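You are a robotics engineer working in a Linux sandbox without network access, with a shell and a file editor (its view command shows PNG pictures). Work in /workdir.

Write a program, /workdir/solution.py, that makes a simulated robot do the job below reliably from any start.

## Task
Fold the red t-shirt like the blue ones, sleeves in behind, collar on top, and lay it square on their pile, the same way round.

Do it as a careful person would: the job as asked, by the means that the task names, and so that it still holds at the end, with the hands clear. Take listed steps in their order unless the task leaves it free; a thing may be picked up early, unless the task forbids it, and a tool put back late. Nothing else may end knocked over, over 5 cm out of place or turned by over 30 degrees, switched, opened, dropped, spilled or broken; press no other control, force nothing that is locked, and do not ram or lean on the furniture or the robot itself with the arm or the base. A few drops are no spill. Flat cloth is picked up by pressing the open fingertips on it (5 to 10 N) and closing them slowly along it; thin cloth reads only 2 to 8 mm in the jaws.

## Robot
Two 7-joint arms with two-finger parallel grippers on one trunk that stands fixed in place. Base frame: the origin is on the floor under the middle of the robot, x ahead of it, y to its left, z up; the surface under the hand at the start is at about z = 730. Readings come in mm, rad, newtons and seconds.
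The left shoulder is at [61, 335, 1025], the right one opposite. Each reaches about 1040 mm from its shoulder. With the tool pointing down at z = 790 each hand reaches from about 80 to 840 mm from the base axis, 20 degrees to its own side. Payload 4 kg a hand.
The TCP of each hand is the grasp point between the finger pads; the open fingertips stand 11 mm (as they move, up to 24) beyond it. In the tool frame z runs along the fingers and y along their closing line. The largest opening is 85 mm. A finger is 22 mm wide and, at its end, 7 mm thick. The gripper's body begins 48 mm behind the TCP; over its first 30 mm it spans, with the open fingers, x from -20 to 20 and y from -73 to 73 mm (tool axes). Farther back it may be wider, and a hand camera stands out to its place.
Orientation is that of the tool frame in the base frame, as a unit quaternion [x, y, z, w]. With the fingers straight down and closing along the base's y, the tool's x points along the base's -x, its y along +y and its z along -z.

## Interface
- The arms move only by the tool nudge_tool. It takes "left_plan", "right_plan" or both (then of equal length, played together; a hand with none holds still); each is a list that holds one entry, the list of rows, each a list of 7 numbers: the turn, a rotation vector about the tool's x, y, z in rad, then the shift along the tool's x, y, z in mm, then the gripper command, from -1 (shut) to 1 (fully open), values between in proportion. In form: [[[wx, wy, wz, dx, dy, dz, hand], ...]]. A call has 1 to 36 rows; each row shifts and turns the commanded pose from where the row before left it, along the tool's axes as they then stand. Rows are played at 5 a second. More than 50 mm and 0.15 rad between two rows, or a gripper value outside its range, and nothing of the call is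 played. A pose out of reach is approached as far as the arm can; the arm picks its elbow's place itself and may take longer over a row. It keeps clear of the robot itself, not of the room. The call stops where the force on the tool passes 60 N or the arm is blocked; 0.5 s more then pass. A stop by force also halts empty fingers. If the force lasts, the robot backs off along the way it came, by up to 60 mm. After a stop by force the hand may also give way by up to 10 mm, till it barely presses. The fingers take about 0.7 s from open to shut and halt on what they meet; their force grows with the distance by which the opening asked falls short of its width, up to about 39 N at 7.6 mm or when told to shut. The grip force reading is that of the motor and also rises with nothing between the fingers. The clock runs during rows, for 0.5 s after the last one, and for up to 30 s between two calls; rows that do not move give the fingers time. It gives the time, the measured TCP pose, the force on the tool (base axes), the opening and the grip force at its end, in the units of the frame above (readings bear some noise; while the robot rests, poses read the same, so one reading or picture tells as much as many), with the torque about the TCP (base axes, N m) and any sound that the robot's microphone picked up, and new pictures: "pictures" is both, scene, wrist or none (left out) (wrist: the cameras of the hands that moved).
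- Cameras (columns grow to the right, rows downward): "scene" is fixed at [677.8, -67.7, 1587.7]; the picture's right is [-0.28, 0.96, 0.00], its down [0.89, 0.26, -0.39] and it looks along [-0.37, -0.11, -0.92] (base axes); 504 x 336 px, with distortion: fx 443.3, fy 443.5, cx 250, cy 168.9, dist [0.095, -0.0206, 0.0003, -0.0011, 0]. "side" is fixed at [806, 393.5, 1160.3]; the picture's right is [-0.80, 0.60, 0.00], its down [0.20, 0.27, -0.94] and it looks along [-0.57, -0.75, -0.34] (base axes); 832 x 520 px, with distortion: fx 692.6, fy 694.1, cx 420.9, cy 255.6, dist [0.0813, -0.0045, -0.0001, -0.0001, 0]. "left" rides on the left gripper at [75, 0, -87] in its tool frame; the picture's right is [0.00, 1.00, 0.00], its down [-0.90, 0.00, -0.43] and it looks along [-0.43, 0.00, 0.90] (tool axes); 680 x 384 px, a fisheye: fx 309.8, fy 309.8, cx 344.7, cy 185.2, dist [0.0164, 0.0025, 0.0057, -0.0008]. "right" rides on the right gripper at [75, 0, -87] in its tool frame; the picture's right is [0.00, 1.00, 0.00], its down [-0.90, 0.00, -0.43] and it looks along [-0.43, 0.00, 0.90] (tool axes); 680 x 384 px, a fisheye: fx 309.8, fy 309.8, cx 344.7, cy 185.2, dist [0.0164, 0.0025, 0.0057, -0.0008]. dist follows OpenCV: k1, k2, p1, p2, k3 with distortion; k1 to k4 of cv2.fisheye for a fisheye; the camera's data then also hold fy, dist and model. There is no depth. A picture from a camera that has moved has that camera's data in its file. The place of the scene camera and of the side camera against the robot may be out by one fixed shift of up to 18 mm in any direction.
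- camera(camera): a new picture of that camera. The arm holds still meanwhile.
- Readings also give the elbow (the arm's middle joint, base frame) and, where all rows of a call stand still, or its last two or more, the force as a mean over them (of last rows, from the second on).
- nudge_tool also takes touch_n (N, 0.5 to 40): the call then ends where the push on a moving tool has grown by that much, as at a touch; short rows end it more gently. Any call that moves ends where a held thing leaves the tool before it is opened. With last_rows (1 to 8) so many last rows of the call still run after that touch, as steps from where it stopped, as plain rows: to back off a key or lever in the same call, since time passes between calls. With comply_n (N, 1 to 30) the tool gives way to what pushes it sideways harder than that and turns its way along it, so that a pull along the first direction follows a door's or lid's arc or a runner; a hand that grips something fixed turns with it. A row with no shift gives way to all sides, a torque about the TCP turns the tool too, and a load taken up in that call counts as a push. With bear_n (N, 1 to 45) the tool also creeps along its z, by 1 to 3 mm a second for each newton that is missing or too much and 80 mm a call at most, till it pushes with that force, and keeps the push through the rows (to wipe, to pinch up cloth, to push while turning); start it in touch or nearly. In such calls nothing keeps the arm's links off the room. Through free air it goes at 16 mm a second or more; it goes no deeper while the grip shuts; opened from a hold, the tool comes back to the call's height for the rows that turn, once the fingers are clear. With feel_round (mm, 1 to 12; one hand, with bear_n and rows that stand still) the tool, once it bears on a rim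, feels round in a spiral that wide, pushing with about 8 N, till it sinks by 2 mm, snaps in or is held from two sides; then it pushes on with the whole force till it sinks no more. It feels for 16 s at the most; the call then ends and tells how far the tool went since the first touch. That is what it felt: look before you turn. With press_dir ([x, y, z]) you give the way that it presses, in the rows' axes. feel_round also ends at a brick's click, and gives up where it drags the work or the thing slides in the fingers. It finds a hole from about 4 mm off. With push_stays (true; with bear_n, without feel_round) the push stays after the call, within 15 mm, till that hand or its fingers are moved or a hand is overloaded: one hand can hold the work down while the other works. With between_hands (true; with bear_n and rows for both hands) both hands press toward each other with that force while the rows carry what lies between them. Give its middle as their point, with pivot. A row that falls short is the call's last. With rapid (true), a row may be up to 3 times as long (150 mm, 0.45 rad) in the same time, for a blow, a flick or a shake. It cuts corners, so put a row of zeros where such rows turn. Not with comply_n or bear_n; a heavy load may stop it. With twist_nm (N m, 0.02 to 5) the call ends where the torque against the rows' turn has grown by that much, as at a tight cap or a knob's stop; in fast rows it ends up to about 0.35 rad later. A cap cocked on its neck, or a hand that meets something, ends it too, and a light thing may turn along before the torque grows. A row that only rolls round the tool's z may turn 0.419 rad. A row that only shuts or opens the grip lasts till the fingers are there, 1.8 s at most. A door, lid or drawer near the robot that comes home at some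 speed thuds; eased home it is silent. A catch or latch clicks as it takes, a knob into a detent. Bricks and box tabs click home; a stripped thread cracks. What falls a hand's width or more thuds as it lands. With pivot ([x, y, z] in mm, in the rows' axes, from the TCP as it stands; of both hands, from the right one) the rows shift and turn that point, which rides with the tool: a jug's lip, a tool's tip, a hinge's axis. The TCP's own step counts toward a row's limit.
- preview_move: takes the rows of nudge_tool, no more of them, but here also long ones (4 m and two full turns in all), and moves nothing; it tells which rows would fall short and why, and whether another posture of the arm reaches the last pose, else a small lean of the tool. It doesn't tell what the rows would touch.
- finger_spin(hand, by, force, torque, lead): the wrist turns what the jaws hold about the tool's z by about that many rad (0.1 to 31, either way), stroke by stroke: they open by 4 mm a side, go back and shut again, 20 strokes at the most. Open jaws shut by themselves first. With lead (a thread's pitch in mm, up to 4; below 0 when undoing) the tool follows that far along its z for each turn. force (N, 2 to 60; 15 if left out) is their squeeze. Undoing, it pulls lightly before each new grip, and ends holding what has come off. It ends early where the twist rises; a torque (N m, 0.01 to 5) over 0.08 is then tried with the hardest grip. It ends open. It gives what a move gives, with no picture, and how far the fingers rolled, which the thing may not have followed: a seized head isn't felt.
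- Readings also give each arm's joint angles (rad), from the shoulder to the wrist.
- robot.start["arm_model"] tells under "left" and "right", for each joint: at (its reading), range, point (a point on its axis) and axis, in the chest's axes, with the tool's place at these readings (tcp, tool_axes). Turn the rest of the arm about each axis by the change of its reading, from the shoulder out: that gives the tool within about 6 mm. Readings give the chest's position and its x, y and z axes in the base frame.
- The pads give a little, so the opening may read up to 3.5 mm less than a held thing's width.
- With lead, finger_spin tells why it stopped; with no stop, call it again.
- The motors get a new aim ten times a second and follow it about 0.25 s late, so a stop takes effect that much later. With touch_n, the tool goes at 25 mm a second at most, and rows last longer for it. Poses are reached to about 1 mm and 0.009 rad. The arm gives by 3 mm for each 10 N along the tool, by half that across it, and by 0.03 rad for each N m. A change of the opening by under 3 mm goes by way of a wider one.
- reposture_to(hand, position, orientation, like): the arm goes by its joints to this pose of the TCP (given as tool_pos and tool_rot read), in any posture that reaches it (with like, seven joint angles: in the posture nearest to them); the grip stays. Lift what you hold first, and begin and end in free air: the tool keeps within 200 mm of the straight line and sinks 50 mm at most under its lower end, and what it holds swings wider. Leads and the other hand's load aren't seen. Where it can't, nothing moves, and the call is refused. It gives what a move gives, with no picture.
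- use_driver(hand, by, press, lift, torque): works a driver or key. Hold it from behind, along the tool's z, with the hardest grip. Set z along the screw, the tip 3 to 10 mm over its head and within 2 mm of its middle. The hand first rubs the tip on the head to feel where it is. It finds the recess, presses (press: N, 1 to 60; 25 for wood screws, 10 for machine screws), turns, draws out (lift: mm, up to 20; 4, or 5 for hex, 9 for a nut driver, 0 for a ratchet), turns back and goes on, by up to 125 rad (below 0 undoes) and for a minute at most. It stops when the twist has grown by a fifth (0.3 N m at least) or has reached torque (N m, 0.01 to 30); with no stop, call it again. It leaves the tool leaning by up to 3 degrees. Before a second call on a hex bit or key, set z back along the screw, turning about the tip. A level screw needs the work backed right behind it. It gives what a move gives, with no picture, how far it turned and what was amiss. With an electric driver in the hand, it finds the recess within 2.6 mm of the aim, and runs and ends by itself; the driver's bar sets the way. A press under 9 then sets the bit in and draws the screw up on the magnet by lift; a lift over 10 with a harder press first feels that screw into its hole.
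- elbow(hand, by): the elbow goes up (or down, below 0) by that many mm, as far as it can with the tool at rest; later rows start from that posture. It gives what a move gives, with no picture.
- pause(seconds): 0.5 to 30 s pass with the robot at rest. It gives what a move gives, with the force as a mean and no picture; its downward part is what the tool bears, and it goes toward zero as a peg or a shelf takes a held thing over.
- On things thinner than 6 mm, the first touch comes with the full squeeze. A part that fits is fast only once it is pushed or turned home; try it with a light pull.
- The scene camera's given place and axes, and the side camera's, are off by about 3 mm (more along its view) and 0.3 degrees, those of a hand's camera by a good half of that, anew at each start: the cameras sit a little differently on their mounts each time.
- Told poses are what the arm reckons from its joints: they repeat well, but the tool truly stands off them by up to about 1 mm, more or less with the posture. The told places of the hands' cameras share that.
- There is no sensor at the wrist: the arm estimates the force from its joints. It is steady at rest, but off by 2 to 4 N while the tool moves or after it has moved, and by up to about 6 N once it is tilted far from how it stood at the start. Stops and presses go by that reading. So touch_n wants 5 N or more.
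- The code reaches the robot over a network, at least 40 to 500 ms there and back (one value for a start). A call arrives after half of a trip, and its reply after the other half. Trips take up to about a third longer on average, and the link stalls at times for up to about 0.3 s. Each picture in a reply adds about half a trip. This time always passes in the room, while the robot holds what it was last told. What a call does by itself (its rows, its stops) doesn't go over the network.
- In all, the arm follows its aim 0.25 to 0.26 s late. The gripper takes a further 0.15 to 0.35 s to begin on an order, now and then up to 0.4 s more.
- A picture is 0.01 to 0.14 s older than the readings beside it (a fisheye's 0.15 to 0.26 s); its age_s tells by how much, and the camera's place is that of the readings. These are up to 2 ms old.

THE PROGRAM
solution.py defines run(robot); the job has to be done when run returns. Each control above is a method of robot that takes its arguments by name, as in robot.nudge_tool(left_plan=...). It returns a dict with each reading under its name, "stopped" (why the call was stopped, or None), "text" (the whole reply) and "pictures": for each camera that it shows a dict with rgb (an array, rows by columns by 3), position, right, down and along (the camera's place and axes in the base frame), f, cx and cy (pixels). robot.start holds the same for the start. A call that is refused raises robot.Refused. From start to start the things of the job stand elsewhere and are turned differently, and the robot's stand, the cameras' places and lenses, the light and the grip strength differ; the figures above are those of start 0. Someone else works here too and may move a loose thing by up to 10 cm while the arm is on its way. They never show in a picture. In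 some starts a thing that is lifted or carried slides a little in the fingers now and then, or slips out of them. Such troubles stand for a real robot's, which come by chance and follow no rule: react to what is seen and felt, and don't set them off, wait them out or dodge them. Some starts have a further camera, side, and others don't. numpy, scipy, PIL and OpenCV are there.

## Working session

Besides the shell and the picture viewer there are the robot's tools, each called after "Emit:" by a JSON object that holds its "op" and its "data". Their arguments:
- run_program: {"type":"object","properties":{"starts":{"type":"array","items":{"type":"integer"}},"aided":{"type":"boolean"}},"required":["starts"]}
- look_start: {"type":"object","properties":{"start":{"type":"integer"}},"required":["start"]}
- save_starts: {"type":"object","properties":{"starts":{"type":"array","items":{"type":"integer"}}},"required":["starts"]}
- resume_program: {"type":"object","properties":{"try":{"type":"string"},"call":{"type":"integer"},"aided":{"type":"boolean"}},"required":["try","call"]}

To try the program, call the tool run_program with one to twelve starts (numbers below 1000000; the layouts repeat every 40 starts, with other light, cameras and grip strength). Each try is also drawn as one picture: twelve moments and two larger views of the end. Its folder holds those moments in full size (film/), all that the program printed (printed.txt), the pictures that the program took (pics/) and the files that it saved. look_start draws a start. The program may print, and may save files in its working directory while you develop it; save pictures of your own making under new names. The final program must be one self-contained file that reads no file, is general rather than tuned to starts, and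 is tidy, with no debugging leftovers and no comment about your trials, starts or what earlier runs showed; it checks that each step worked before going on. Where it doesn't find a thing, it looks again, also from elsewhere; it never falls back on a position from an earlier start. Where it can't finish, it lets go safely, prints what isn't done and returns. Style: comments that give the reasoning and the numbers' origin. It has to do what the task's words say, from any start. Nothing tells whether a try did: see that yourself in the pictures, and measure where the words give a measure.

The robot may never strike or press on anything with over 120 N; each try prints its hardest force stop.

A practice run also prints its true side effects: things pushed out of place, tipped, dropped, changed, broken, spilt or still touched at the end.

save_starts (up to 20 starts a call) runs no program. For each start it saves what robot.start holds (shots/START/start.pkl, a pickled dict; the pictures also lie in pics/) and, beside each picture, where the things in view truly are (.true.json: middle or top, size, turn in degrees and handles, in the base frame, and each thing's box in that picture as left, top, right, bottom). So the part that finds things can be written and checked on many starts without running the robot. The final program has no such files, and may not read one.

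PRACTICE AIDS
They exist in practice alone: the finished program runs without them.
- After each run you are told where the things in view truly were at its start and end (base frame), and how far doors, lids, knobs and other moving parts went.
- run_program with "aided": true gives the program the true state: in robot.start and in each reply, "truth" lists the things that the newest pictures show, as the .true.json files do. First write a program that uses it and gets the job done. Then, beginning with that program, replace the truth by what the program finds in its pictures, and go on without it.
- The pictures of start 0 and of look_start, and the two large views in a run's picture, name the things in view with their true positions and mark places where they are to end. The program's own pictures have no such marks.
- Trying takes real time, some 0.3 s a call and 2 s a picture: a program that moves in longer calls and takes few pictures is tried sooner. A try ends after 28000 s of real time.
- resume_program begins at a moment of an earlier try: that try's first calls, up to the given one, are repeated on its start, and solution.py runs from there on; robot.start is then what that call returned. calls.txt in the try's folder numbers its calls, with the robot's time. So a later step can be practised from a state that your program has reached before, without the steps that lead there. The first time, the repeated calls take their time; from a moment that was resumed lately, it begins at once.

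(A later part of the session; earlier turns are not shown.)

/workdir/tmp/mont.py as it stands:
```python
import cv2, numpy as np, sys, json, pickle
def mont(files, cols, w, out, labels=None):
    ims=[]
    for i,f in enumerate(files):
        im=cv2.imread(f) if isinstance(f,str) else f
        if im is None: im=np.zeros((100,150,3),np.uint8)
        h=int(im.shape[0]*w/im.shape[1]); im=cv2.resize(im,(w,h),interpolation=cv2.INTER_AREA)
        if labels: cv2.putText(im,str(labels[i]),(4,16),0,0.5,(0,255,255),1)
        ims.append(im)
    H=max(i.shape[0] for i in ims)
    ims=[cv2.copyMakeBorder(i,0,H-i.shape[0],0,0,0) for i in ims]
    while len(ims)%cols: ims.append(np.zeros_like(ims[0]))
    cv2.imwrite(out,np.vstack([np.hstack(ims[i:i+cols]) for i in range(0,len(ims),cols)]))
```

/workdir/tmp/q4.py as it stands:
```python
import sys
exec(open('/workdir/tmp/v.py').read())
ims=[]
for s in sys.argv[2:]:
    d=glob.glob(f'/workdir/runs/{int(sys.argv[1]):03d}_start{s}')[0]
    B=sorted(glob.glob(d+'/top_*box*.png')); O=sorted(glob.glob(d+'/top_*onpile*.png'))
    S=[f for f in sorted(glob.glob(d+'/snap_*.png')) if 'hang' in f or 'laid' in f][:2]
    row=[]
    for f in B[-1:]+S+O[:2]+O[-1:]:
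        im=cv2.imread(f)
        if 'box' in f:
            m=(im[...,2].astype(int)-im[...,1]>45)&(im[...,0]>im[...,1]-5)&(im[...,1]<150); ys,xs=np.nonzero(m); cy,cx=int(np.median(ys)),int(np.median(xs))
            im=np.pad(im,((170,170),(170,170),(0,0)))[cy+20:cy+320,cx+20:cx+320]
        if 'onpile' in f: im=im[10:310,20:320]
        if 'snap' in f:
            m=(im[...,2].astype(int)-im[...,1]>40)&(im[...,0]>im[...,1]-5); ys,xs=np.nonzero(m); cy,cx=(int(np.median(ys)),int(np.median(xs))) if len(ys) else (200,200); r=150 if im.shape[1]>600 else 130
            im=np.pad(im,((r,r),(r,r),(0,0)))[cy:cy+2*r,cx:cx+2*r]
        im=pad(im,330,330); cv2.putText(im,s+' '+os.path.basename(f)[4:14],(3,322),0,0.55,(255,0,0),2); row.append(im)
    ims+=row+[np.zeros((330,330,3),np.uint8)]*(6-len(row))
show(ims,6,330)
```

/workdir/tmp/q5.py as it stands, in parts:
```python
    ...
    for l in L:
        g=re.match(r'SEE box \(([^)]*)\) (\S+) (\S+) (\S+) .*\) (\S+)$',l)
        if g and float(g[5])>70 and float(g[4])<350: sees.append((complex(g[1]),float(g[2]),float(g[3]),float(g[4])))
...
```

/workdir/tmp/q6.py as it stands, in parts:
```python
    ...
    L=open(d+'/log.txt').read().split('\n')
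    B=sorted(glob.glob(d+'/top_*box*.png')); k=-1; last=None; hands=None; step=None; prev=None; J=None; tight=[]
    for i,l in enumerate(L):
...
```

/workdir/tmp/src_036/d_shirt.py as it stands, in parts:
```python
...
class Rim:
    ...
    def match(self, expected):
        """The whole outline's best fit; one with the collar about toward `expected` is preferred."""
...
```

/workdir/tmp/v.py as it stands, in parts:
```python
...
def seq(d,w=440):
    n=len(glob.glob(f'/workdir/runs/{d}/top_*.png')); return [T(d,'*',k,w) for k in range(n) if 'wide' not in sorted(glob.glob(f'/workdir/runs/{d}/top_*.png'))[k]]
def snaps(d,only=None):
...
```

```bash
cd /workdir; for s in 241 243 245 247 249 250 252 255 257 263 267 277; do echo "== $s"; grep -E "^STEP|^diagonal|SETBACK|^SEE|PACKET|^DONE|fold line|^slide|   start" runs/036_start$s/log.txt | awk '/^SEE/{ if ($NF<60) next; $1="";$2="";$3="" } {print}' | cut -c1-150 | sed 's/a move was stopped: stopped//; s/; the commanded.*//' | tr '\n' '|' | sed 's/|STEP/\nSTEP/g'; echo; done
```

```text
== 241
   start (458.2-270.5j) 12 
STEP open_out|diagonal span 733.5|diagonal: score 92.7 way 129.2 side 1 corner off 118.1 shoulder (-71.2+200.2j)|   -1.6 532.1 690.1 sticks [30.7 55.2 34.6] print off (-118.6+108.8j) 100.0|   fold line: neck flat 100.0 askew 1.0 1.1 length 615.0
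STEP fold_lengthwise|   48.6 682.9 281.8 sticks [ 5.9 10.1 7.8] print off (2.9+14.6j) 100.0
STEP fold_across|   49.5 381.3 283.4 sticks [4.9 2.9 2.4] print off (2.6+8.5j) 99.9
STEP lay_on_pile|slide 14|   -4.3 320.8 297.0 sticks [4.7 4.4 5.6] print off (60.5+17.1j) 95.3|   -7.1 314.1 281.1 sticks [4. 5.2 3.5] print off (71.3+13.9j) 100.0|PACKET misfit 546.0 546.0 [ 76. -14.1j  66.7 -5.2j 136.5 -3.8j 127.2 +5.2j] mends 0
STEP draw_square|   -5.0 385.2 311.0 sticks [19. 4.7 1.7] print off (1.8+13.9j) 93.9|   -3.6 379.7 284.0 sticks [2.4 3.4 3.4] print off (0.5+12.3j) 100.0|PACKET misfit 47.9 35.8 [ 0.2 +5.9j  8.1+12.j  -5.  -4.7j  2.9 +1.4j] mends 1|DONE, redo|   start (660.7-579j) 55 wanted
STEP open_out|diagonal span 693.6|diagonal: score 83.4 way -62.0 side -1 corner off 536.5 shoulder None|   start (329.4+28.5j) 12 wanted|
== 243
   start (495-122.7j) 12 
STEP open_out|diagonal span 765.0|diagonal: score 95.1 way 127.5 side 1 corner off 115.3 shoulder (-71.2+200.2j)|   -1.7 530.0 666.1 sticks [30.6 26. 31.8] print off (-113.1+92.4j) 100.0|   fold line: neck flat 100.0 askew -4.5 1.0 length 605.1
STEP fold_lengthwise|   40.7 687.8 300.3 sticks [ 8.3 18.2 6.7] print off (-8.5-7.3j) 100.0|   start (271.9-44.3j) 40 wanted
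STEP open_out|diagonal span 648.6|diagonal: score 117.3 way 134.1 side 1 corner off 152.1 shoulder (-71.2+200.2j)|   52.3 610.5 473.7 sticks [ 91.6 23.8 102. ] print off (-14.4+29.1j) 66.3|   fold line: neck flat 100.0 askew -42.6 22.8 length 598.0|   start (419.6-285.6j) 12 
STEP open_out|diagonal span 789.2|diagonal: score 70.6 way -179.9 side 1 corner off 525.8 shoulder (-71.2+200.2j)|   start (340.8+75.2j) 12 wanted
STEP open_out|diagonal span 746.3|diagonal: score 50.2 way 149.8 side 1 corner off 255.4 shoulder None|   start (326.6+72.1j) 12 wanted|
== 245
   start (438.5-14.2j) 12 
STEP open_out|diagonal span 731.1|diagonal: score 106.7 way 128.3 side 1 corner off 117.7 shoulder (-71.2+200.2j)|   69.5 712.2 501.3 sticks [ 87.7 38.2 105.9] print off (-9+55j) 100.0|   fold line: neck flat 100.0 askew -11.6 3.5 length 588.5
STEP fold_lengthwise|   48.8 682.6 270.6 sticks [4.3 1.5 5.5] print off (0.8+8j) 100.0
STEP fold_across|   46.6 359.0 280.1 sticks [3.3 4.1 1.9] print off (7.3+2.8j) 99.1
STEP lay_on_pile|slide 24|   3.5 313.0 289.7 sticks [13. 9.1 4.4] print off (58.5+14.9j) 99.6|   2.9 304.7 275.1 sticks [7.8 9.1 3.4] print off (69.2+8.3j) 94.3|PACKET misfit 573.5 573.5 [ 63.  +0.6j  74.5+13.3j 131.9-12.2j 143.4 +0.5j] mends 0
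STEP draw_square|   0.0 374.0 296.0 sticks [10. 12. 0.] print off (0.5+19.4j) 98.4|   0.7 366.4 284.5 sticks [ 7. 13.2 1.3] print off (-0.5+12j) 100.0|PACKET misfit 88.2 27.8 [-3.8-4.3j -2.9-1.3j  3.1-5.5j  4. -2.5j] mends 1|DONE, redo|   start (699.8-353j) 40 wanted
STEP open_out|diagonal span 696.1|diagonal: score 101.1 way -70.0 side -1 corner off 564.6 shoulder (-87.4+227.3j)|   start (326.3+217.4j) 12 wanted
STEP open_out|diagonal span 756.3|diagonal: score 101.8 way 129.2 side 1 corner off 103.8 shoulder (-71.2+200.2j)|   -1.4 534.4 691.8 sticks [35.8 55.6 32.2] print off (-116.3+92.8j) 100.0|   fold line: neck flat 100.0 askew -1.7 -0.4 length 596.7|
== 247
   start (360.2-51.7j) 12 
STEP open_out|diagonal span 777.2|diagonal: score 116.6 way 130.2 side 1 corner off 122.9 shoulder (-71.2+200.2j)|   70.6 732.9 514.5 sticks [ 97.2 63.6 122.1] print off (-13.2+48.1j) 100.0|   fold line: neck flat 100.0 askew -9.4 1.4 length 592.5
STEP fold_lengthwise|   44.5 698.6 290.4 sticks [11. 2.2 9.4] print off (-9.2-19.4j) 100.0
STEP fold_across|SETBACK  in row 4 (right hand): the force on the tool passed its limit at 277 N (the readings are from after the stop); the|   43.9 367.7 301.1 sticks [2.6 8.8 3.3] print off (0.1-23.9j) 99.9
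STEP lay_on_pile|slide 14|SETBACK the right hand holds no cloth|   44.7 369.7 295.8 sticks [7.6 7.7 3.2] print off (-0.8-24.3j) 94.2
STEP lay_on_pile|slide 24|SETBACK the right hand holds no cloth|   45.3 370.3 291.4 sticks [16.1 8. 4.1] print off (-2.5-23.2j) 78.6
STEP lay_on_pile|slide 24|SETBACK the right hand holds no cloth|   46.7 366.6 289.7 sticks [25.8 11. 5.7] print off (-0.9-21.6j) 67.7|   start (288.3+8.2j) 12 
STEP open_out|SETBACK the right hand holds no cloth|   46.9 367.7 289.6 sticks [26.2 10.5 5.4] print off (-2.3-21.9j) 67.4|   start (290.6+4.4j) 12 
STEP open_out|SETBACK the right hand holds no cloth|   46.5 367.9 288.6 sticks [25.5 10.3 5.6] print off (-1.5-21.6j) 68.0|   start (250.3+62.1j) 12 |
== 249
   start (537.9-175.1j) 12 
STEP open_out|diagonal span 782.6|diagonal: score 98.4 way 126.8 side 1 corner off 109.3 shoulder (-71.2+200.2j)|   0.5 524.0 662.7 sticks [37. 38.6 26. ] print off (-118.2+90.9j) 100.0|   fold line: neck flat 100.0 askew 4.4 -4.7 length 591.1
STEP fold_lengthwise|   33.7 704.5 269.0 sticks [ 3.3 2.8 15.5] print off (-5.7+5.5j) 100.0
STEP fold_across|   34.8 368.7 285.2 sticks [2.3 6.6 4.9] print off (4+4.6j) 100.0
STEP lay_on_pile|slide 14|   1.0 316.0 299.5 sticks [2. 4.5 5.3] print off (57.9+20.1j) 99.4|   1.1 308.3 285.8 sticks [3.9 3.9 3.4] print off (68.6+10.3j) 100.0|PACKET misfit 539.6 539.6 [ 63.7-0.7j  69.1+1.5j 129.5-6.6j 134.9-4.3j] mends 0
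STEP draw_square|   -0.0 376.0 302.0 sticks [2. 4. 2.] print off (3.7+22j) 98.5|   3.4 370.3 301.5 sticks [ 4.2 11. 6.7] print off (3.7+15.1j) 100.0|PACKET misfit 90.3 76.0 [-19. +12.1j  -1.3 -0.8j -14.7 -9.6j   3. -22.6j] mends 1
STEP draw_square|   -0.0 372.0 302.0 sticks [6. 4. 2.] print off (2.2+29.6j) 99.4|   3.4 368.2 303.0 sticks [ 6.1 11.2 9.5] print off (3.5+22.6j) 100.0|PACKET misfit 101.1 101.1 [-25.3+13.6j  -7.2 -0.8j -18.8 -8.3j  -0.8-22.8j] mends 2|   start (573.3-518.2j) 55 wanted
STEP open_out|diagonal span 690.5|diagonal: score 53.0 way 142.1 side 1 corner off 227.5 shoulder None|   start (337.6+30j) 12 wanted|
== 250
   start (413.9-323j) 12 
STEP open_out|diagonal span 757.4|diagonal: score 90.0 way 127.2 side 1 corner off 103.0 shoulder (-71.2+200.2j)|   -4.6 516.4 680.3 sticks [33.8 43.9 38.8] print off (-104.2+100j) 100.0|   fold line: neck flat 100.0 askew -5.2 5.3 length 617.0
STEP fold_lengthwise|   50.8 686.4 293.1 sticks [7.5 4. 1.9] print off (-5.7-9.8j) 100.0
STEP fold_across|   53.5 377.9 299.2 sticks [6.7 9.1 2.2] print off (-1.1-14.5j) 100.0
STEP lay_on_pile|slide 14|   -3.1 344.2 317.1 sticks [9.2 5.7 6.3] print off (35.9-2.2j) 100.0|   -2.6 336.4 305.4 sticks [14.7 3.3 6. ] print off (47.6-12.4j) 100.0|PACKET misfit 519.3 519.3 [ 76.7+16.3j  90.6 +1.j  115.9 +1.j  129.8-14.3j] mends 0
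STEP draw_square|   -5.1 389.7 323.6 sticks [26.1 2.4 2.9] print off (-5.3-5.4j) 97.4|   -1.1 380.4 306.0 sticks [4.9 8.7 3.6] print off (-2.2-4.3j) 100.0|PACKET misfit 107.4 76.7 [-12.6+26.9j   9.4+11.5j -16.8 -0.6j   5.3-15.9j] mends 1
STEP draw_square|   -5.5 394.4 326.7 sticks [27. 5.7 1.6] print off (0.8-3.5j) 99.1|   -2.6 382.8 307.9 sticks [6. 8.6 3.7] print off (7.1-4j) 100.0|PACKET misfit 92.9 65.7 [ 2.3+23.2j 16.4 +5.5j -4.8 +5.6j  9.3-12.1j] mends 2|DONE, redo|   start (632.2-594.7j) 55 wanted
STEP open_out|diagonal span 710.2|diagonal: score 88.6 way -70.1 side -1 corner off 568.1 shoulder (-115.7+274.8j)|SETBACK the left hand holds no cloth|   start (580-531.6j) 12 
STEP open_out|diagonal span 783.7|diagonal: score 114.3 way -147.9 side 1 corner off 567.9 shoulder (-53.7+157.8j)|   start (326.3-22.5j) 12 wanted|
== 252
   start (450-39.2j) 12 
STEP open_out|diagonal span 767.5|diagonal: score 109.6 way 129.1 side 1 corner off 112.1 shoulder (-71.2+200.2j)|   1.4 551.9 655.6 sticks [34.5 13.1 27.5] print off (-123.7+85j) 98.1|   fold line: neck flat 100.0 askew 2.0 -0.4 length 614.9
STEP fold_lengthwise|   51.1 690.6 281.0 sticks [9.3 2.1 4.8] print off (-4.8+1.9j) 100.0
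STEP fold_across|   48.7 374.7 287.9 sticks [2.9 5. 3.1] print off (0.9+5.7j) 99.0
STEP lay_on_pile|slide 24|   -2.1 321.8 294.5 sticks [ 5.4 10. 5.2] print off (41+14.2j) 85.8|   -3.6 314.1 290.6 sticks [ 5.9 12.7 4.1] print off (56.4+7j) 82.8|PACKET misfit 507.0 507.0 [ 63.1+0.5j  65.6+2.4j 124.3-2.2j 126.8-0.3j] mends 0
STEP draw_square|   -5.8 381.7 309.8 sticks [10.7 11.9 2.7] print off (-0.3+20.4j) 97.1|   -6.5 376.0 290.9 sticks [2.5 8.9 3.3] print off (-4.3+12.5j) 100.0|PACKET misfit 81.2 77.6 [  1.8-20.3j -10.6-18.5j   1.5 -4.3j -11.  -2.4j] mends 1
STEP draw_square|   -5.1 384.0 307.5 sticks [12.4 6.3 1.4] print off (5.3+20.4j) 91.7|   -5.0 376.6 293.9 sticks [7.5 5.7 1.6] print off (1.9+12.4j) 100.0|PACKET misfit 49.8 31.7 [6.2-7.2j 1.4-8.6j 5. -1.j  0.2-2.4j] mends 2|DONE, redo|   start (630.2-326.7j) 40 wanted
STEP open_out|diagonal span 667.7|diagonal: score 98.9 way -71.3 side -1 corner off 568.6 shoulder (-95.5+240.8j)|   start (298.1+231.6j) 12 wanted|
== 255
   start (505.1-83.3j) 12 
STEP open_out|diagonal span 755.0|diagonal: score 91.5 way 128.3 side 1 corner off 123.9 shoulder (-71.2+200.2j)|   -0.9 528.5 665.5 sticks [31.8 47.4 11. ] print off (-114.8+97.3j) 78.2|   start (307.3-216.2j) 12 wanted
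STEP open_out|diagonal span 757.1|diagonal: score 117.7 way 134.2 side 1 corner off 119.9 shoulder (-71.2+200.2j)|   1.9 533.6 627.8 sticks [34.5 31.3 20.4] print off (-131.2+84.1j) 78.1|   fold line: neck flat 100.0 askew -12.0 4.4 length 577.3
STEP fold_lengthwise|   51.5 686.2 272.7 sticks [ 9. 1.8 21.4] print off (4.1+4.1j) 99.6|   start (237.4-14.5j) 12 wanted
STEP open_out|SETBACK  in row 3 (left hand): the held thing left the tool|   start (400.8-80.2j) 12 
STEP open_out|diagonal span 552.9|diagonal: score 59.9 way 39.6 side -1 corner off 201.8 shoulder None|   start (324+176.6j) 12 wanted|
== 257
   start (463.1-325.5j) 12 
STEP open_out|diagonal span 667.3|diagonal: score 66.8 way 126.1 side 1 corner off 168.3 shoulder None|SETBACK  in row 4 (left hand): the held thing left the tool|   start (517.2-129.5j) 12 
STEP open_out|diagonal span 797.9|diagonal: score 126.9 way -146.4 side 1 corner off 560.9 shoulder (-53.7+157.8j)|SETBACK the left hand holds no cloth|   start (428.3-104.8j) 12 
STEP open_out|diagonal span 738.9|diagonal: score 68.3 way -3.0 side -1 corner off 404.8 shoulder None|   start (338-61.7j) 12 wanted
STEP open_out|diagonal span 796.3|diagonal: score 122.2 way -143.2 side 1 corner off 586.1 shoulder (-44.5+135j)|   start (346.1-73.7j) 12 wanted|
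== 263
   start (407.7-77.3j) 12 
STEP open_out|diagonal span 765.2|diagonal: score 107.8 way 129.5 side 1 corner off 115.7 shoulder (-71.2+200.2j)|   -2.4 539.5 661.1 sticks [34.2 38.9 30.2] print off (-118+89.1j) 100.0|   fold line: neck flat 100.0 askew -2.7 1.5 length 591.5
STEP fold_lengthwise|   45.0 693.0 277.2 sticks [9.9 1.4 4.2] print off (-10.2-11.7j) 100.0
STEP fold_across|   45.0 364.9 287.1 sticks [4.2 1.4 2.8] print off (-3.4-17.5j) 100.0
STEP lay_on_pile|slide 14|   10.4 331.3 299.0 sticks [11.2 4. 4.4] print off (35.8-2.6j) 100.0|   10.5 316.7 288.4 sticks [5. 6. 2.2] print off (48.2-7.8j) 99.3|PACKET misfit 607.8 607.8 [ 77.8 +5.5j  93.8 +2.5j 135.9-12.1j 151.9-15.1j] mends 0
STEP draw_square|   5.3 372.0 308.3 sticks [5.6 9.1 3.7] print off (-8.6+2.6j) 100.0|   6.7 362.4 300.7 sticks [11.2 12.9 1.3] print off (-9.4-3.9j) 100.0|PACKET misfit 86.1 52.2 [ -9.6 -0.2j -13. -15.9j   2.3 +3.9j  -1.1-11.8j] mends 1|DONE, redo|   start (599.3-372.1j) 25 wanted
STEP open_out|diagonal span 798.3|diagonal: score 55.7 way 132.8 side 1 corner off 115.2 shoulder None|SETBACK the left hand holds no cloth|   start (575.1-296.1j) 12 
STEP open_out|diagonal span 793.6|diagonal: score 118.0 way -148.2 side 1 corner off 568.4 shoulder None|   start (297.3+191.8j) 12 wanted|
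== 267
   start (396.8-151j) 12 
STEP open_out|diagonal span 747.9|diagonal: score 93.2 way 123.8 side 1 corner off 106.4 shoulder (-71.2+200.2j)|   71.8 702.1 495.8 sticks [79. 54.4 65.1] print off (-12.7+65j) 100.0|   fold line: neck flat 100.0 askew -8.3 3.8 length 605.2
STEP fold_lengthwise|   35.1 690.1 304.7 sticks [11.7 12.3 2.2] print off (-14.1-22.7j) 100.0|   start (218.9-68.4j) 55 wanted
STEP open_out|diagonal span 617.2|diagonal: score 93.8 way 104.9 side 1 corner off 129.1 shoulder (-71.2+200.2j)|   start (329.1+77.6j) 12 
STEP open_out|diagonal span 734.7|diagonal: score 63.6 way 95.6 side 1 corner off 71.0 shoulder (-71.2+200.2j)|   start (352.4+45.6j) 12 wanted|
== 277
   start (587.8-80.3j) 12 
STEP open_out|SETBACK  in row 6 (right hand): the held thing left the tool|   start (591.1-111.1j) 12 
STEP open_out|diagonal span 759.8|diagonal: score 114.8 way 130.6 side 1 corner off 120.8 shoulder (-71.2+200.2j)|SETBACK  in row 4 (left hand): the held thing left the tool|   start (583.3+120.7j) 12 
STEP open_out|diagonal span 651.3|diagonal: score 124.9 way 135.9 side 1 corner off 209.8 shoulder (-71.2+200.2j)|   -2.9 520.5 646.0 sticks [32.9 69.9 11.5] print off (-117.3+94.5j) 98.1|   fold line: neck flat 100.0 askew 7.3 -4.3 length 548.0|   start (386-202.3j) 12 
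STEP open_out|diagonal span 729.0|diagonal: score 95.8 way 132.3 side 1 corner off 124.0 shoulder (-71.2+200.2j)|   1.7 523.4 629.3 sticks [35.8 35.3 17.6] print off (-119.2+89.8j) 93.8|   fold line: neck flat 100.0 askew -2.7 4.8 length 579.7
STEP fold_lengthwise|   41.6 673.8 291.7 sticks [8.3 7.6 3.2] print off (7.4+0.8j) 100.0
STEP fold_across|   39.3 373.5 302.5 sticks [ 1.5 13.4 5.5] print off (12.8+6.1j) 99.3
STEP lay_on_pile|slide 14|   -5.4 345.4 313.1 sticks [3.9 7.7 5.3] print off (42.4+30.6j) 99.4|   -9.5 330.2 306.9 sticks [3.2 6.3 3.5] print off (56+16j) 100.0|PACKET misfit 531.2 531.2 [ 90.6 +6.8j  83. -14.3j 132.8+14.9j 125.2 -6.1j] mends 0
STEP draw_square|   -7.3 390.2 314.5 sticks [3.3 8.7 3.8] print off (-2.3+25.8j) 97.4|   -6.9 378.4 302.4 sticks [2.9 9.6 4.6] print off (1.3+13.1j) 100.0|PACKET misfit 72.3 39.1 [-0.8 +6.7j  5.8 -9.8j -6.8 -1.5j -0.2-18.1j] mends 1|DONE, redo|   start (703.1-429.6j) 55 wanted|
```

```bash
cd /workdir; ls runs/036_start247/pics | grep -v json | tr '\n' ' '; ls runs/036_start247/film | tr '\n' ' '; sed -n 60,68p runs/036_start247/calls.txt | cut -c1-420; grep -l "passed its limit" runs/*/log.txt runs/*/printed.txt 2>/dev/null| tr '\n' ' '; grep -ho "passed its limit at [0-9]* N" runs/*/log.txt | sort | uniq -c
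```

```text
000_left.png 000_right.png 000_scene.png 000_side.png 005_left.png 005_right.png 006_left.png 006_right.png 011_left.png 011_right.png 012_left.png 012_right.png 016_left.png 016_right.png 017_left.png 017_right.png 025_left.png 025_right.png 042_left.png 044_left.png 061_left.png 061_right.png 063_left.png 063_right.png 082_left.png 082_right.png 083_left.png 083_right.png 095_left.png 095_right.png 096_left.png 096_right.png 104_left.png 104_right.png 106_left.png 106_right.png 114_left.png 114_right.png 115_left.png 115_right.png 125_left.png 125_right.png 126_left.png 126_right.png 135_left.png 135_right.png 136_left.png 136_right.png 146_left.png 146_right.png 147_left.png 147_right.png 00_0s.png 01_22s.png 02_51s.png 03_77s.png 04_98s.png 05_119s.png 06_151s.png 07_181s.png 08_224s.png 09_275s.png 10_344s.png 11_401s.png 60 192.9 s nudge_tool
61 197.5 s nudge_tool
62 202.3 s nudge_tool
63 209.7 s nudge_tool
64 212.8 s nudge_tool
65 213.9 s elbow
66 215.7 s nudge_tool
67 218.5 s nudge_tool
68 223.8 s reposture_to
runs/007_start7/log.txt runs/013_start10/log.txt runs/013_start17/log.txt runs/013_start19/log.txt runs/014_start57/log.txt runs/014_start60/log.txt runs/015_start83/log.txt runs/015_start92/log.txt runs/015_start93/log.txt runs/015_start96/log.txt runs/036_start247/log.txt runs/005_start21/printed.txt runs/013_start10/printed.txt runs/013_start17/printed.txt runs/013_start19/printed.txt runs/014_start57/printed.txt runs/014_start60/printed.txt runs/015_start83/printed.txt runs/015_start92/printed.txt runs/015_start93/printed.txt runs/015_start96/printed.txt runs/036_start247/printed.txt       2 passed its limit at 277 N
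     18 passed its limit at 60 N
      2 passed its limit at 61 N
      2 passed its limit at 64 N
      4 passed its limit at 69 N
```

```bash
cd /workdir; python3 - <<'E'
import cv2,numpy as np
d='runs/036_start247/'
ims=[cv2.resize(cv2.imread(d+f),(680,400)) for f in ('pics/082_right.png','pics/095_right.png','film/08_224s.png','film/09_275s.png')]
cv2.imwrite('tmp/a.png',np.vstack([np.hstack(ims[:2]),np.hstack(ims[2:])]))
E
grep -h -A3 "STEP fold_across" runs/03[2-6]_*/log.txt | grep -v "STEP\|cross way\|^--" | awk '{print $5,$6,$7,$8,$10,$11,$12,$13,$14}' | tail -12; cat runs/036_start247/pics/095_right.json | head -c 600
```

```text
L(427,200,15) r-45 l0 o54.0 sw32 R(560,67,16) r-46 l0 o54.0
L(429,200,8) r-45 l0 o7.7 sw32 R(562,70,6) r-45 l1 o7.9
L(486,113,16) r-56 l0 o54.1 sw34 R(580,-31,14) r-56 l0 o54.1
L(487,111,7) r-56 l0 o8.5 sw33 R(583,-30,6) r-56 l0 o6.9
L(416,-14,15) r-38 l0 o54.0 sw38 R(571,-137,17) r-38 l0 o54.4
L(417,-16,6) r-38 l0 o4.4 sw37 R(573,-136,7) r-38 l0 o6.3
L(469,240,15) r-38 l0 o54.1 sw28 R(614,125,15) r-39 l2 o54.1
L(471,239,7) r-38 l0 o8.0 sw28 R(616,126,6) r-39 l3 o8.0
L(416,193,14) r-44 l1 o54.9 sw33 R(549,62,15) r-45 l0 o54.9
L(418,192,7) r-44 l0 o7.5 sw35 R(552,64,7) r-44 l0 o8.1
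L(540,217,15) r-50 l0 o54.4 sw36 R(665,68,15) r-50 l5 o54.8
L(542,216,6) r-50 l0 o7.8 sw35 R(669,70,6) r-50 l5 o8.1
{"position": [396.6, -314.4, 1249.0], "right": [0.0602, -0.9982, -0.0031], "down": [-0.9916, -0.0602, 0.1151], "along": [-0.115, -0.0038, -0.9934], "f": 309.8, "cx": 344.7, "cy": 185.2, "fy": 309.8, "dist": [0.0164, 0.0025, 0.0057, -0.0008], "model": "fisheye", "age_s": 0.202}
```

View /workdir/tmp/a.png

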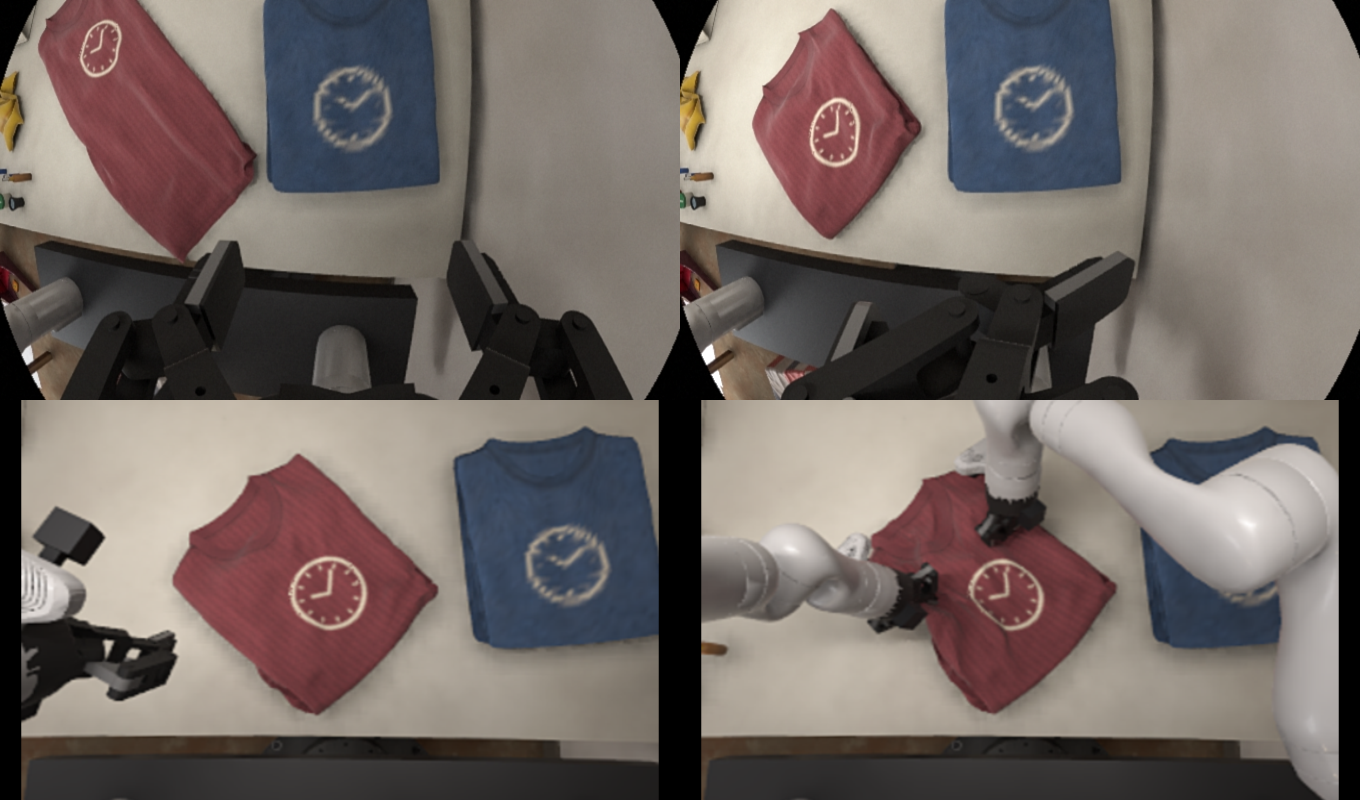

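```bash
cd /workdir; python3 tmp/q6.py 036_; cat > tmp/q7.py <<'E'
import sys,re
exec(open('/workdir/tmp/v.py').read())
ims=[]
for s in sys.argv[2:]:
    d=glob.glob(f'/workdir/runs/{int(sys.argv[1]):03d}_start{s}')[0]
    L=open(d+'/log.txt').read().split('\n')
    sees=[]
    for l in L:
        g=re.match(r'SEE box \(([^)]*)\) (\S+) (\S+) (\S+) .*\) (\S+)$',l)
        if g and float(g[5])>70 and float(g[4])<350: sees.append((complex(g[1]),float(g[2]),float(g[3]),float(g[4])))
    f=sorted(glob.glob(d+'/top_*box*.png'))[0]; m,a,l,w=sees[0]
    x1,y1=map(int,f[:-4].split('_')[-2:]); im=cv2.imread(f); way=np.exp(1j*np.radians(a))
    p=m+way*((l/2+20-np.arange(730))[:,None]+1j*(180-np.arange(360)))
    o=cv2.remap(im,((y1-p.imag)/2).astype('f4'),((x1-p.real)/2).astype('f4'),cv2.INTER_CUBIC)
    o=np.clip((o.astype(float)-20)*1.5,0,255).astype('u1'); cv2.putText(o,s,(3,20),0,0.6,(255,0,0),2); ims.append(o)
cv2.imwrite('/workdir/tmp/b.png',cv2.resize(np.hstack(ims),None,fx=.75,fy=.75,interpolation=cv2.INTER_AREA))
E
python3 tmp/q7.py 36 243 255 267 247 250 249; python3 tmp/q4.py 36 245 252 249 250 263
```

```text
036 241 L  237  239  236  246  252  253  251  254 | R   26   25   24   27   29   28   23   10 | holds 31 664 len 683 lean 14,0 o 3.2,2.9 pull 39 n6 boxturn -1.3 pr 15
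      packet 381.3 283.4 sticks [4.9 2.9 2.4] print off (2.6+8.5j) 99.9
036 243 L  240  251  256  250  232  239  248  248 | R   16   25   28   32   47   41   34   29 | holds 41 632 len 688 lean 18,0 o 3.7,5.3 pull 28 n6 boxturn 0.6 pr -7
036 245 L  238  242  249  252  252  247  242  239 | R   25   22   19   17   15    6   -1   -3 | holds 40 654 len 683 lean 12,0 o 4.9,3.5 pull 37 n8 boxturn -1.5 pr 8
      packet 359.0 280.1 sticks [3.3 4.1 1.9] print off (7.3+2.8j) 99.1
036 247 L  248  255  259  263  266  255  245  238 | R   22   22   22   20   22   18   14   14 | holds 33 648 len 699 lean 10,0 o 3.1,3.1 pull 33 n7 boxturn -0.4 pr -19
      packet 367.7 301.1 sticks [2.6 8.8 3.3] print off (0.1-23.9j) 99.9
036 249 L  243  244  243  248  248  246  243  240 | R   19   22   22   22   23   19   13    7 | holds 53 636 len 704 lean 22,0 o 3.2,3.9 pull 28 n6 boxturn -1.0 pr 6
      packet 368.7 285.2 sticks [2.3 6.6 4.9] print off (4+4.6j) 100.0
036 250 L  245  253  256  259  245  234  240  247 | R   12   23   28   33   34   35   32   26 | holds 40 675 len 686 lean 12,0 o 3.3,3.0 pull 36 n6 boxturn 0.7 pr -10
      packet 377.9 299.2 sticks [6.7 9.1 2.2] print off (-1.1-14.5j) 100.0
036 252 L  244  248  252  253  244  236  227  220 | R   14   22   22   27   29   31   30   25 | holds 37 679 len 691 lean 14,0 o 4.0,4.8 pull 42 n7 boxturn 1.2 pr 2
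      packet 374.7 287.9 sticks [2.9 5.  3.1] print off (0.9+5.7j) 99.0
036 255 L  244  240  234  236  237  238  238  236 | R   18   20   24   29   32   33   34   28 | holds 45 648 len 686 lean 8,0 o 3.1,2.8 pull 50 n7 boxturn 1.7 pr 4
036 263 L  245  251  253  259  254  246  238  229 | R   14   14   16   19   19   20   18   17 | holds 41 656 len 693 lean 8,0 o 3.6,3.3 pull 36 n7 boxturn 0.1 pr -12
      packet 364.9 287.1 sticks [4.2 1.4 2.8] print off (-3.4-17.5j) 100.0
036 267 L  238  251  260  263  239  245  261  265 | R   20   24   28   30   37   38   33   35 | holds 25 648 len 690 lean 12,0 o 3.2,3.2 pull 36 n7 boxturn -0.0 pr -23
036 277 L  245  247  250  251  245  238  230  221 | R   15   31   36   40   36   28   25   27 | holds 50 678 len 674 lean 28,0 o 3.3,4.1 pull 30 n10 boxturn 1.9 pr 1
      packet 373.5 302.5 sticks [ 1.5 13.4  5.5] print off (12.8+6.1j) 99.3
```

View /workdir/tmp/b.png

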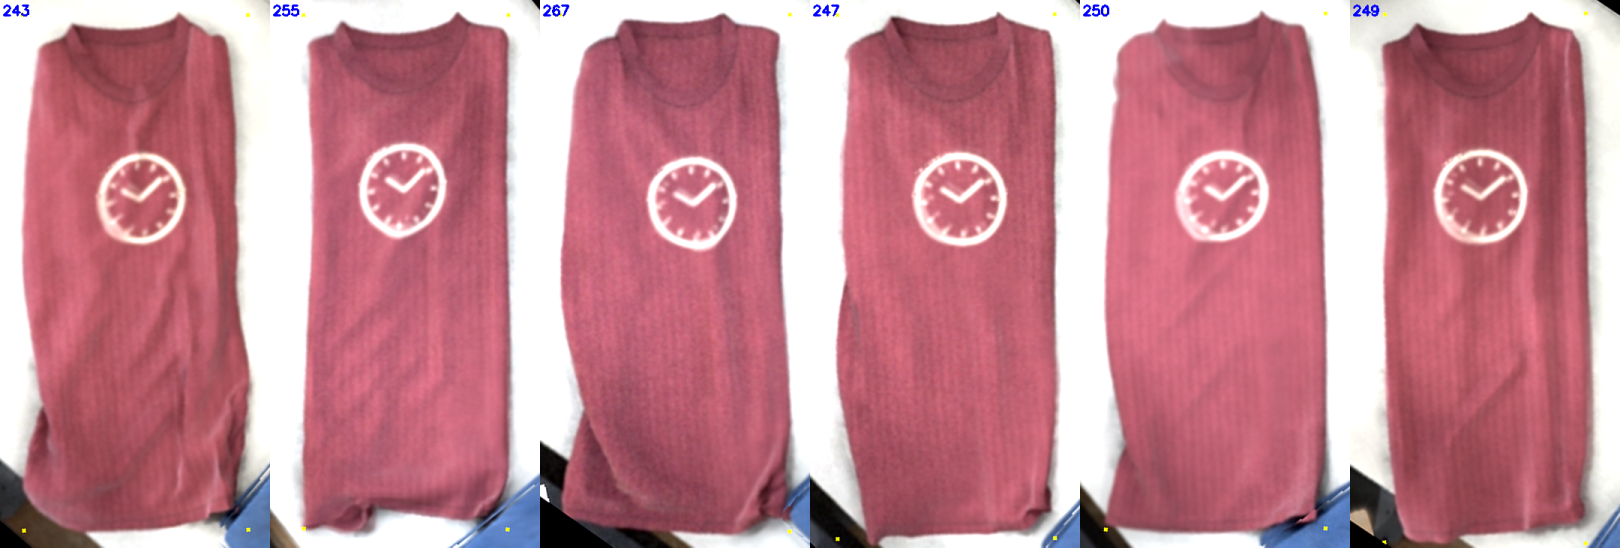

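View /workdir/tmp/a.png

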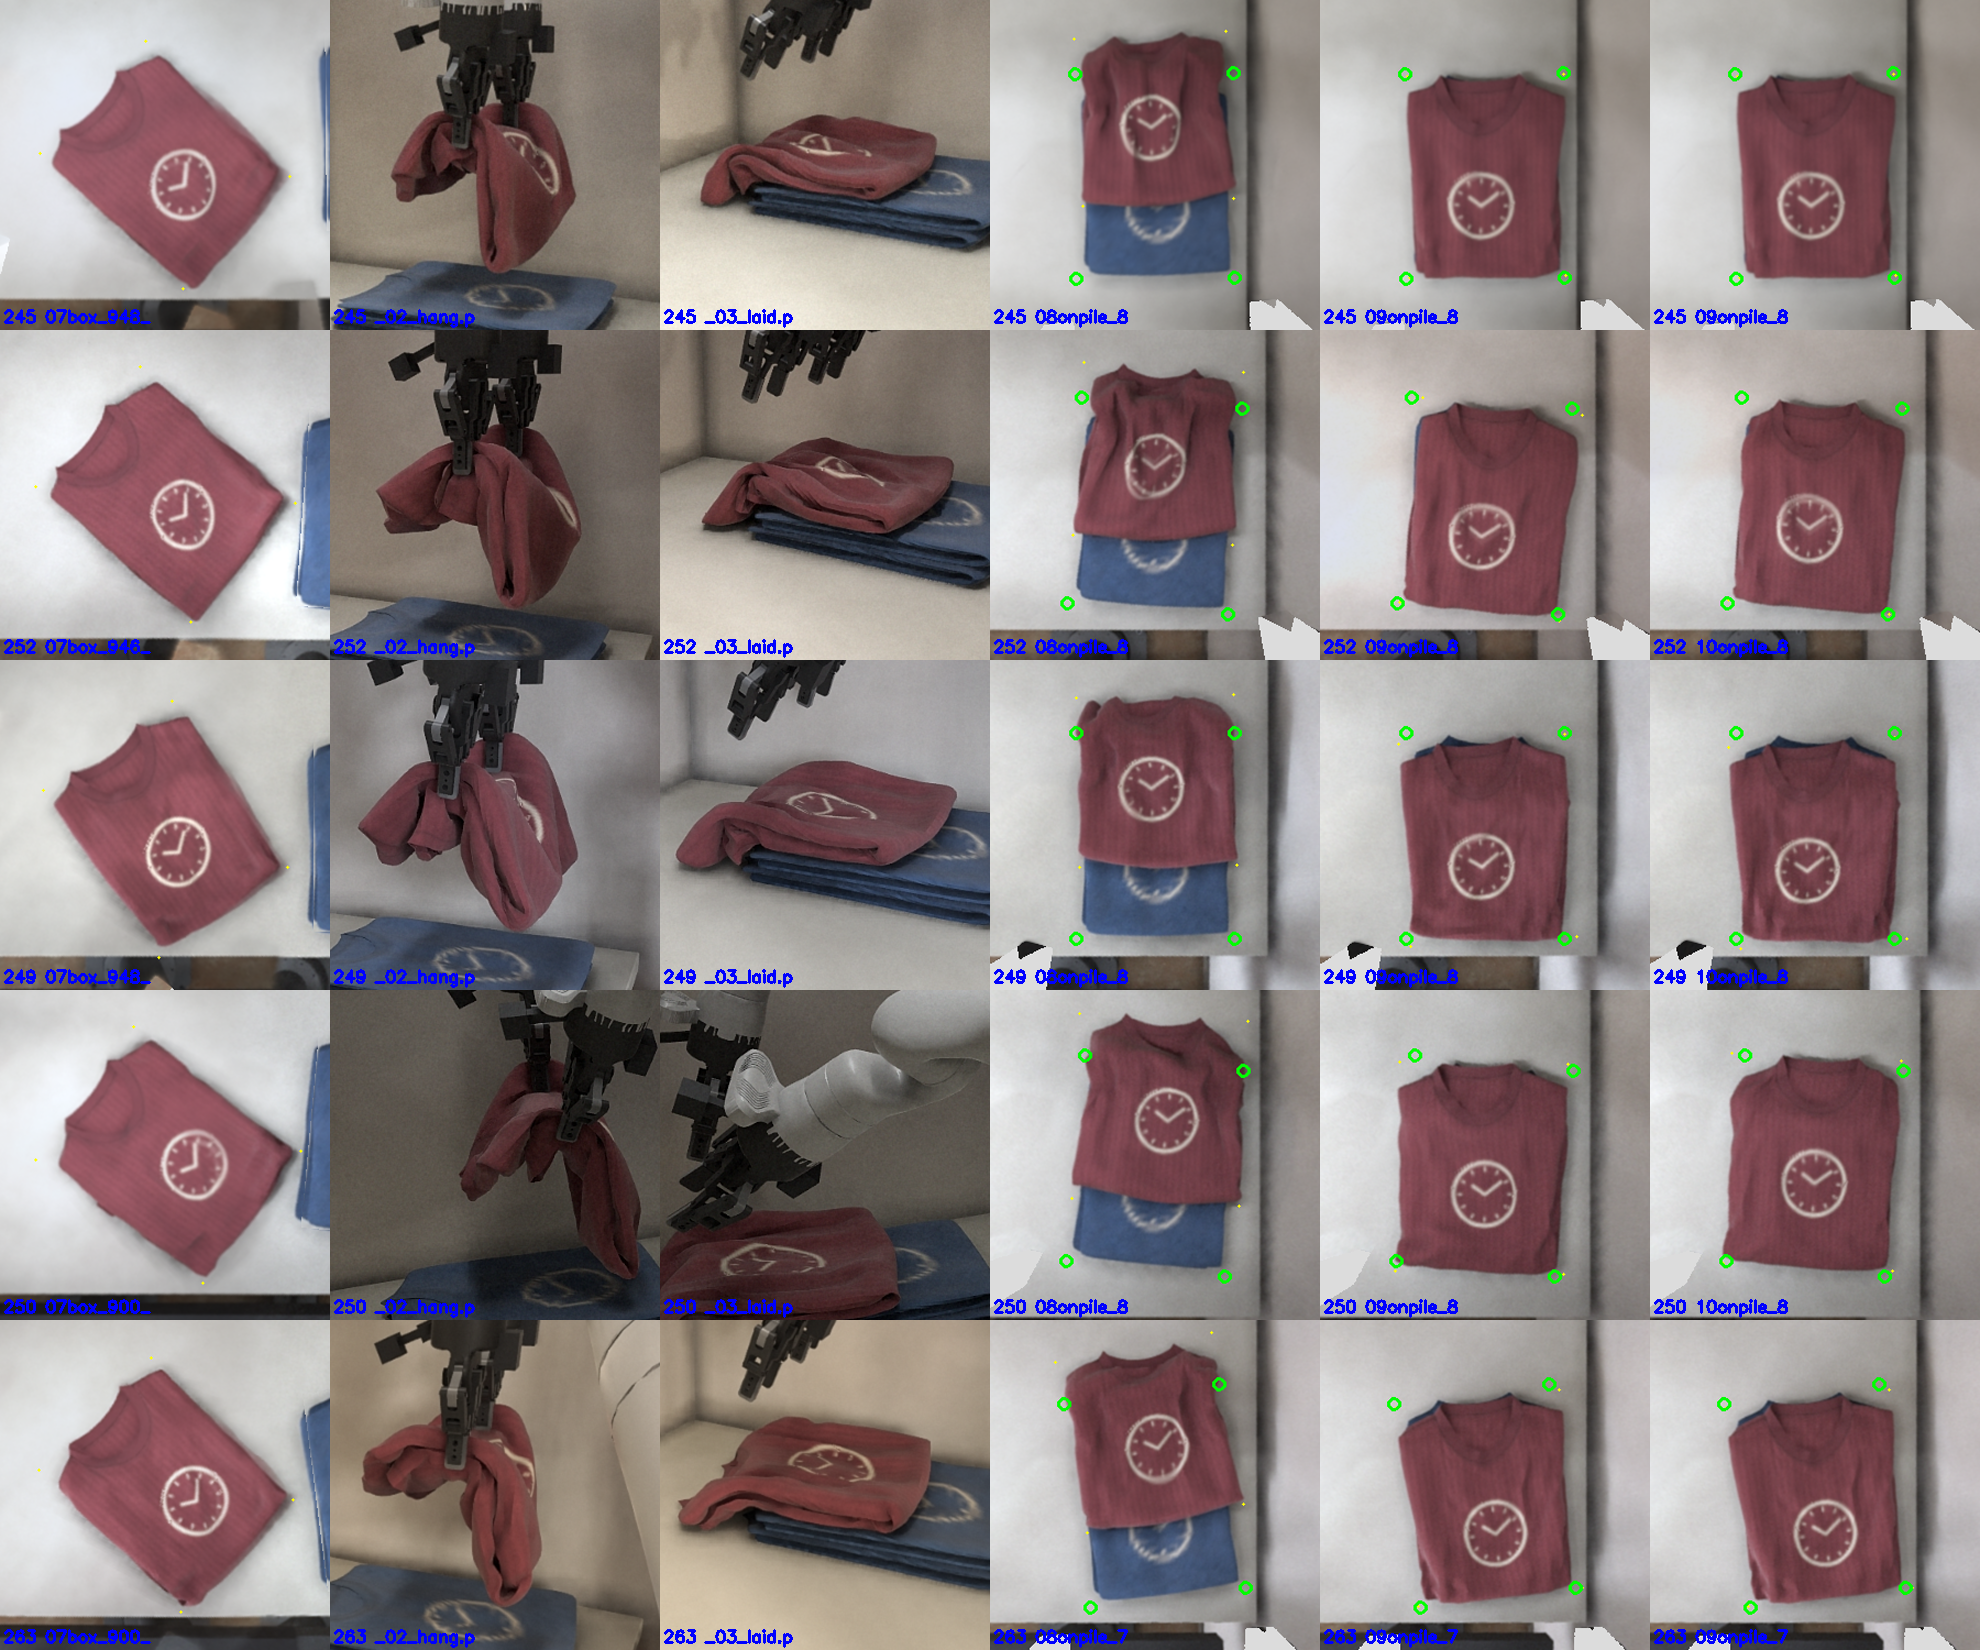

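```bash
cd /workdir; cat > tmp/q8.py <<'E'
import sys,re
exec(open('/workdir/tmp/v.py').read())
rows=[]
for a in sys.argv[2:]:
    s,k=a.split(':'); d=glob.glob(f'/workdir/runs/{int(sys.argv[1]):03d}_start{s}')[0]
    F=[f for f in sorted(glob.glob(d+'/top_*.png')) if re.search('see|diag',f) and int(os.path.basename(f)[4:6])>=int(k)][:6]
    row=[]
    for f in F:
        im=cv2.imread(f)[:380,40:540]; im=cv2.resize(im,(330,251),interpolation=cv2.INTER_AREA); cv2.putText(im,s+' '+os.path.basename(f)[4:10],(3,16),0,0.55,(255,0,0),2); row.append(im)
    rows.append(np.hstack(row+[row[0]*0]*(6-len(row))))
cv2.imwrite('/workdir/tmp/a.png',np.vstack(rows))
E
python3 tmp/q8.py 36 243:7 267:7 257:2 255:4 263:10 249:11 250:11
```

```text
(no output)
```

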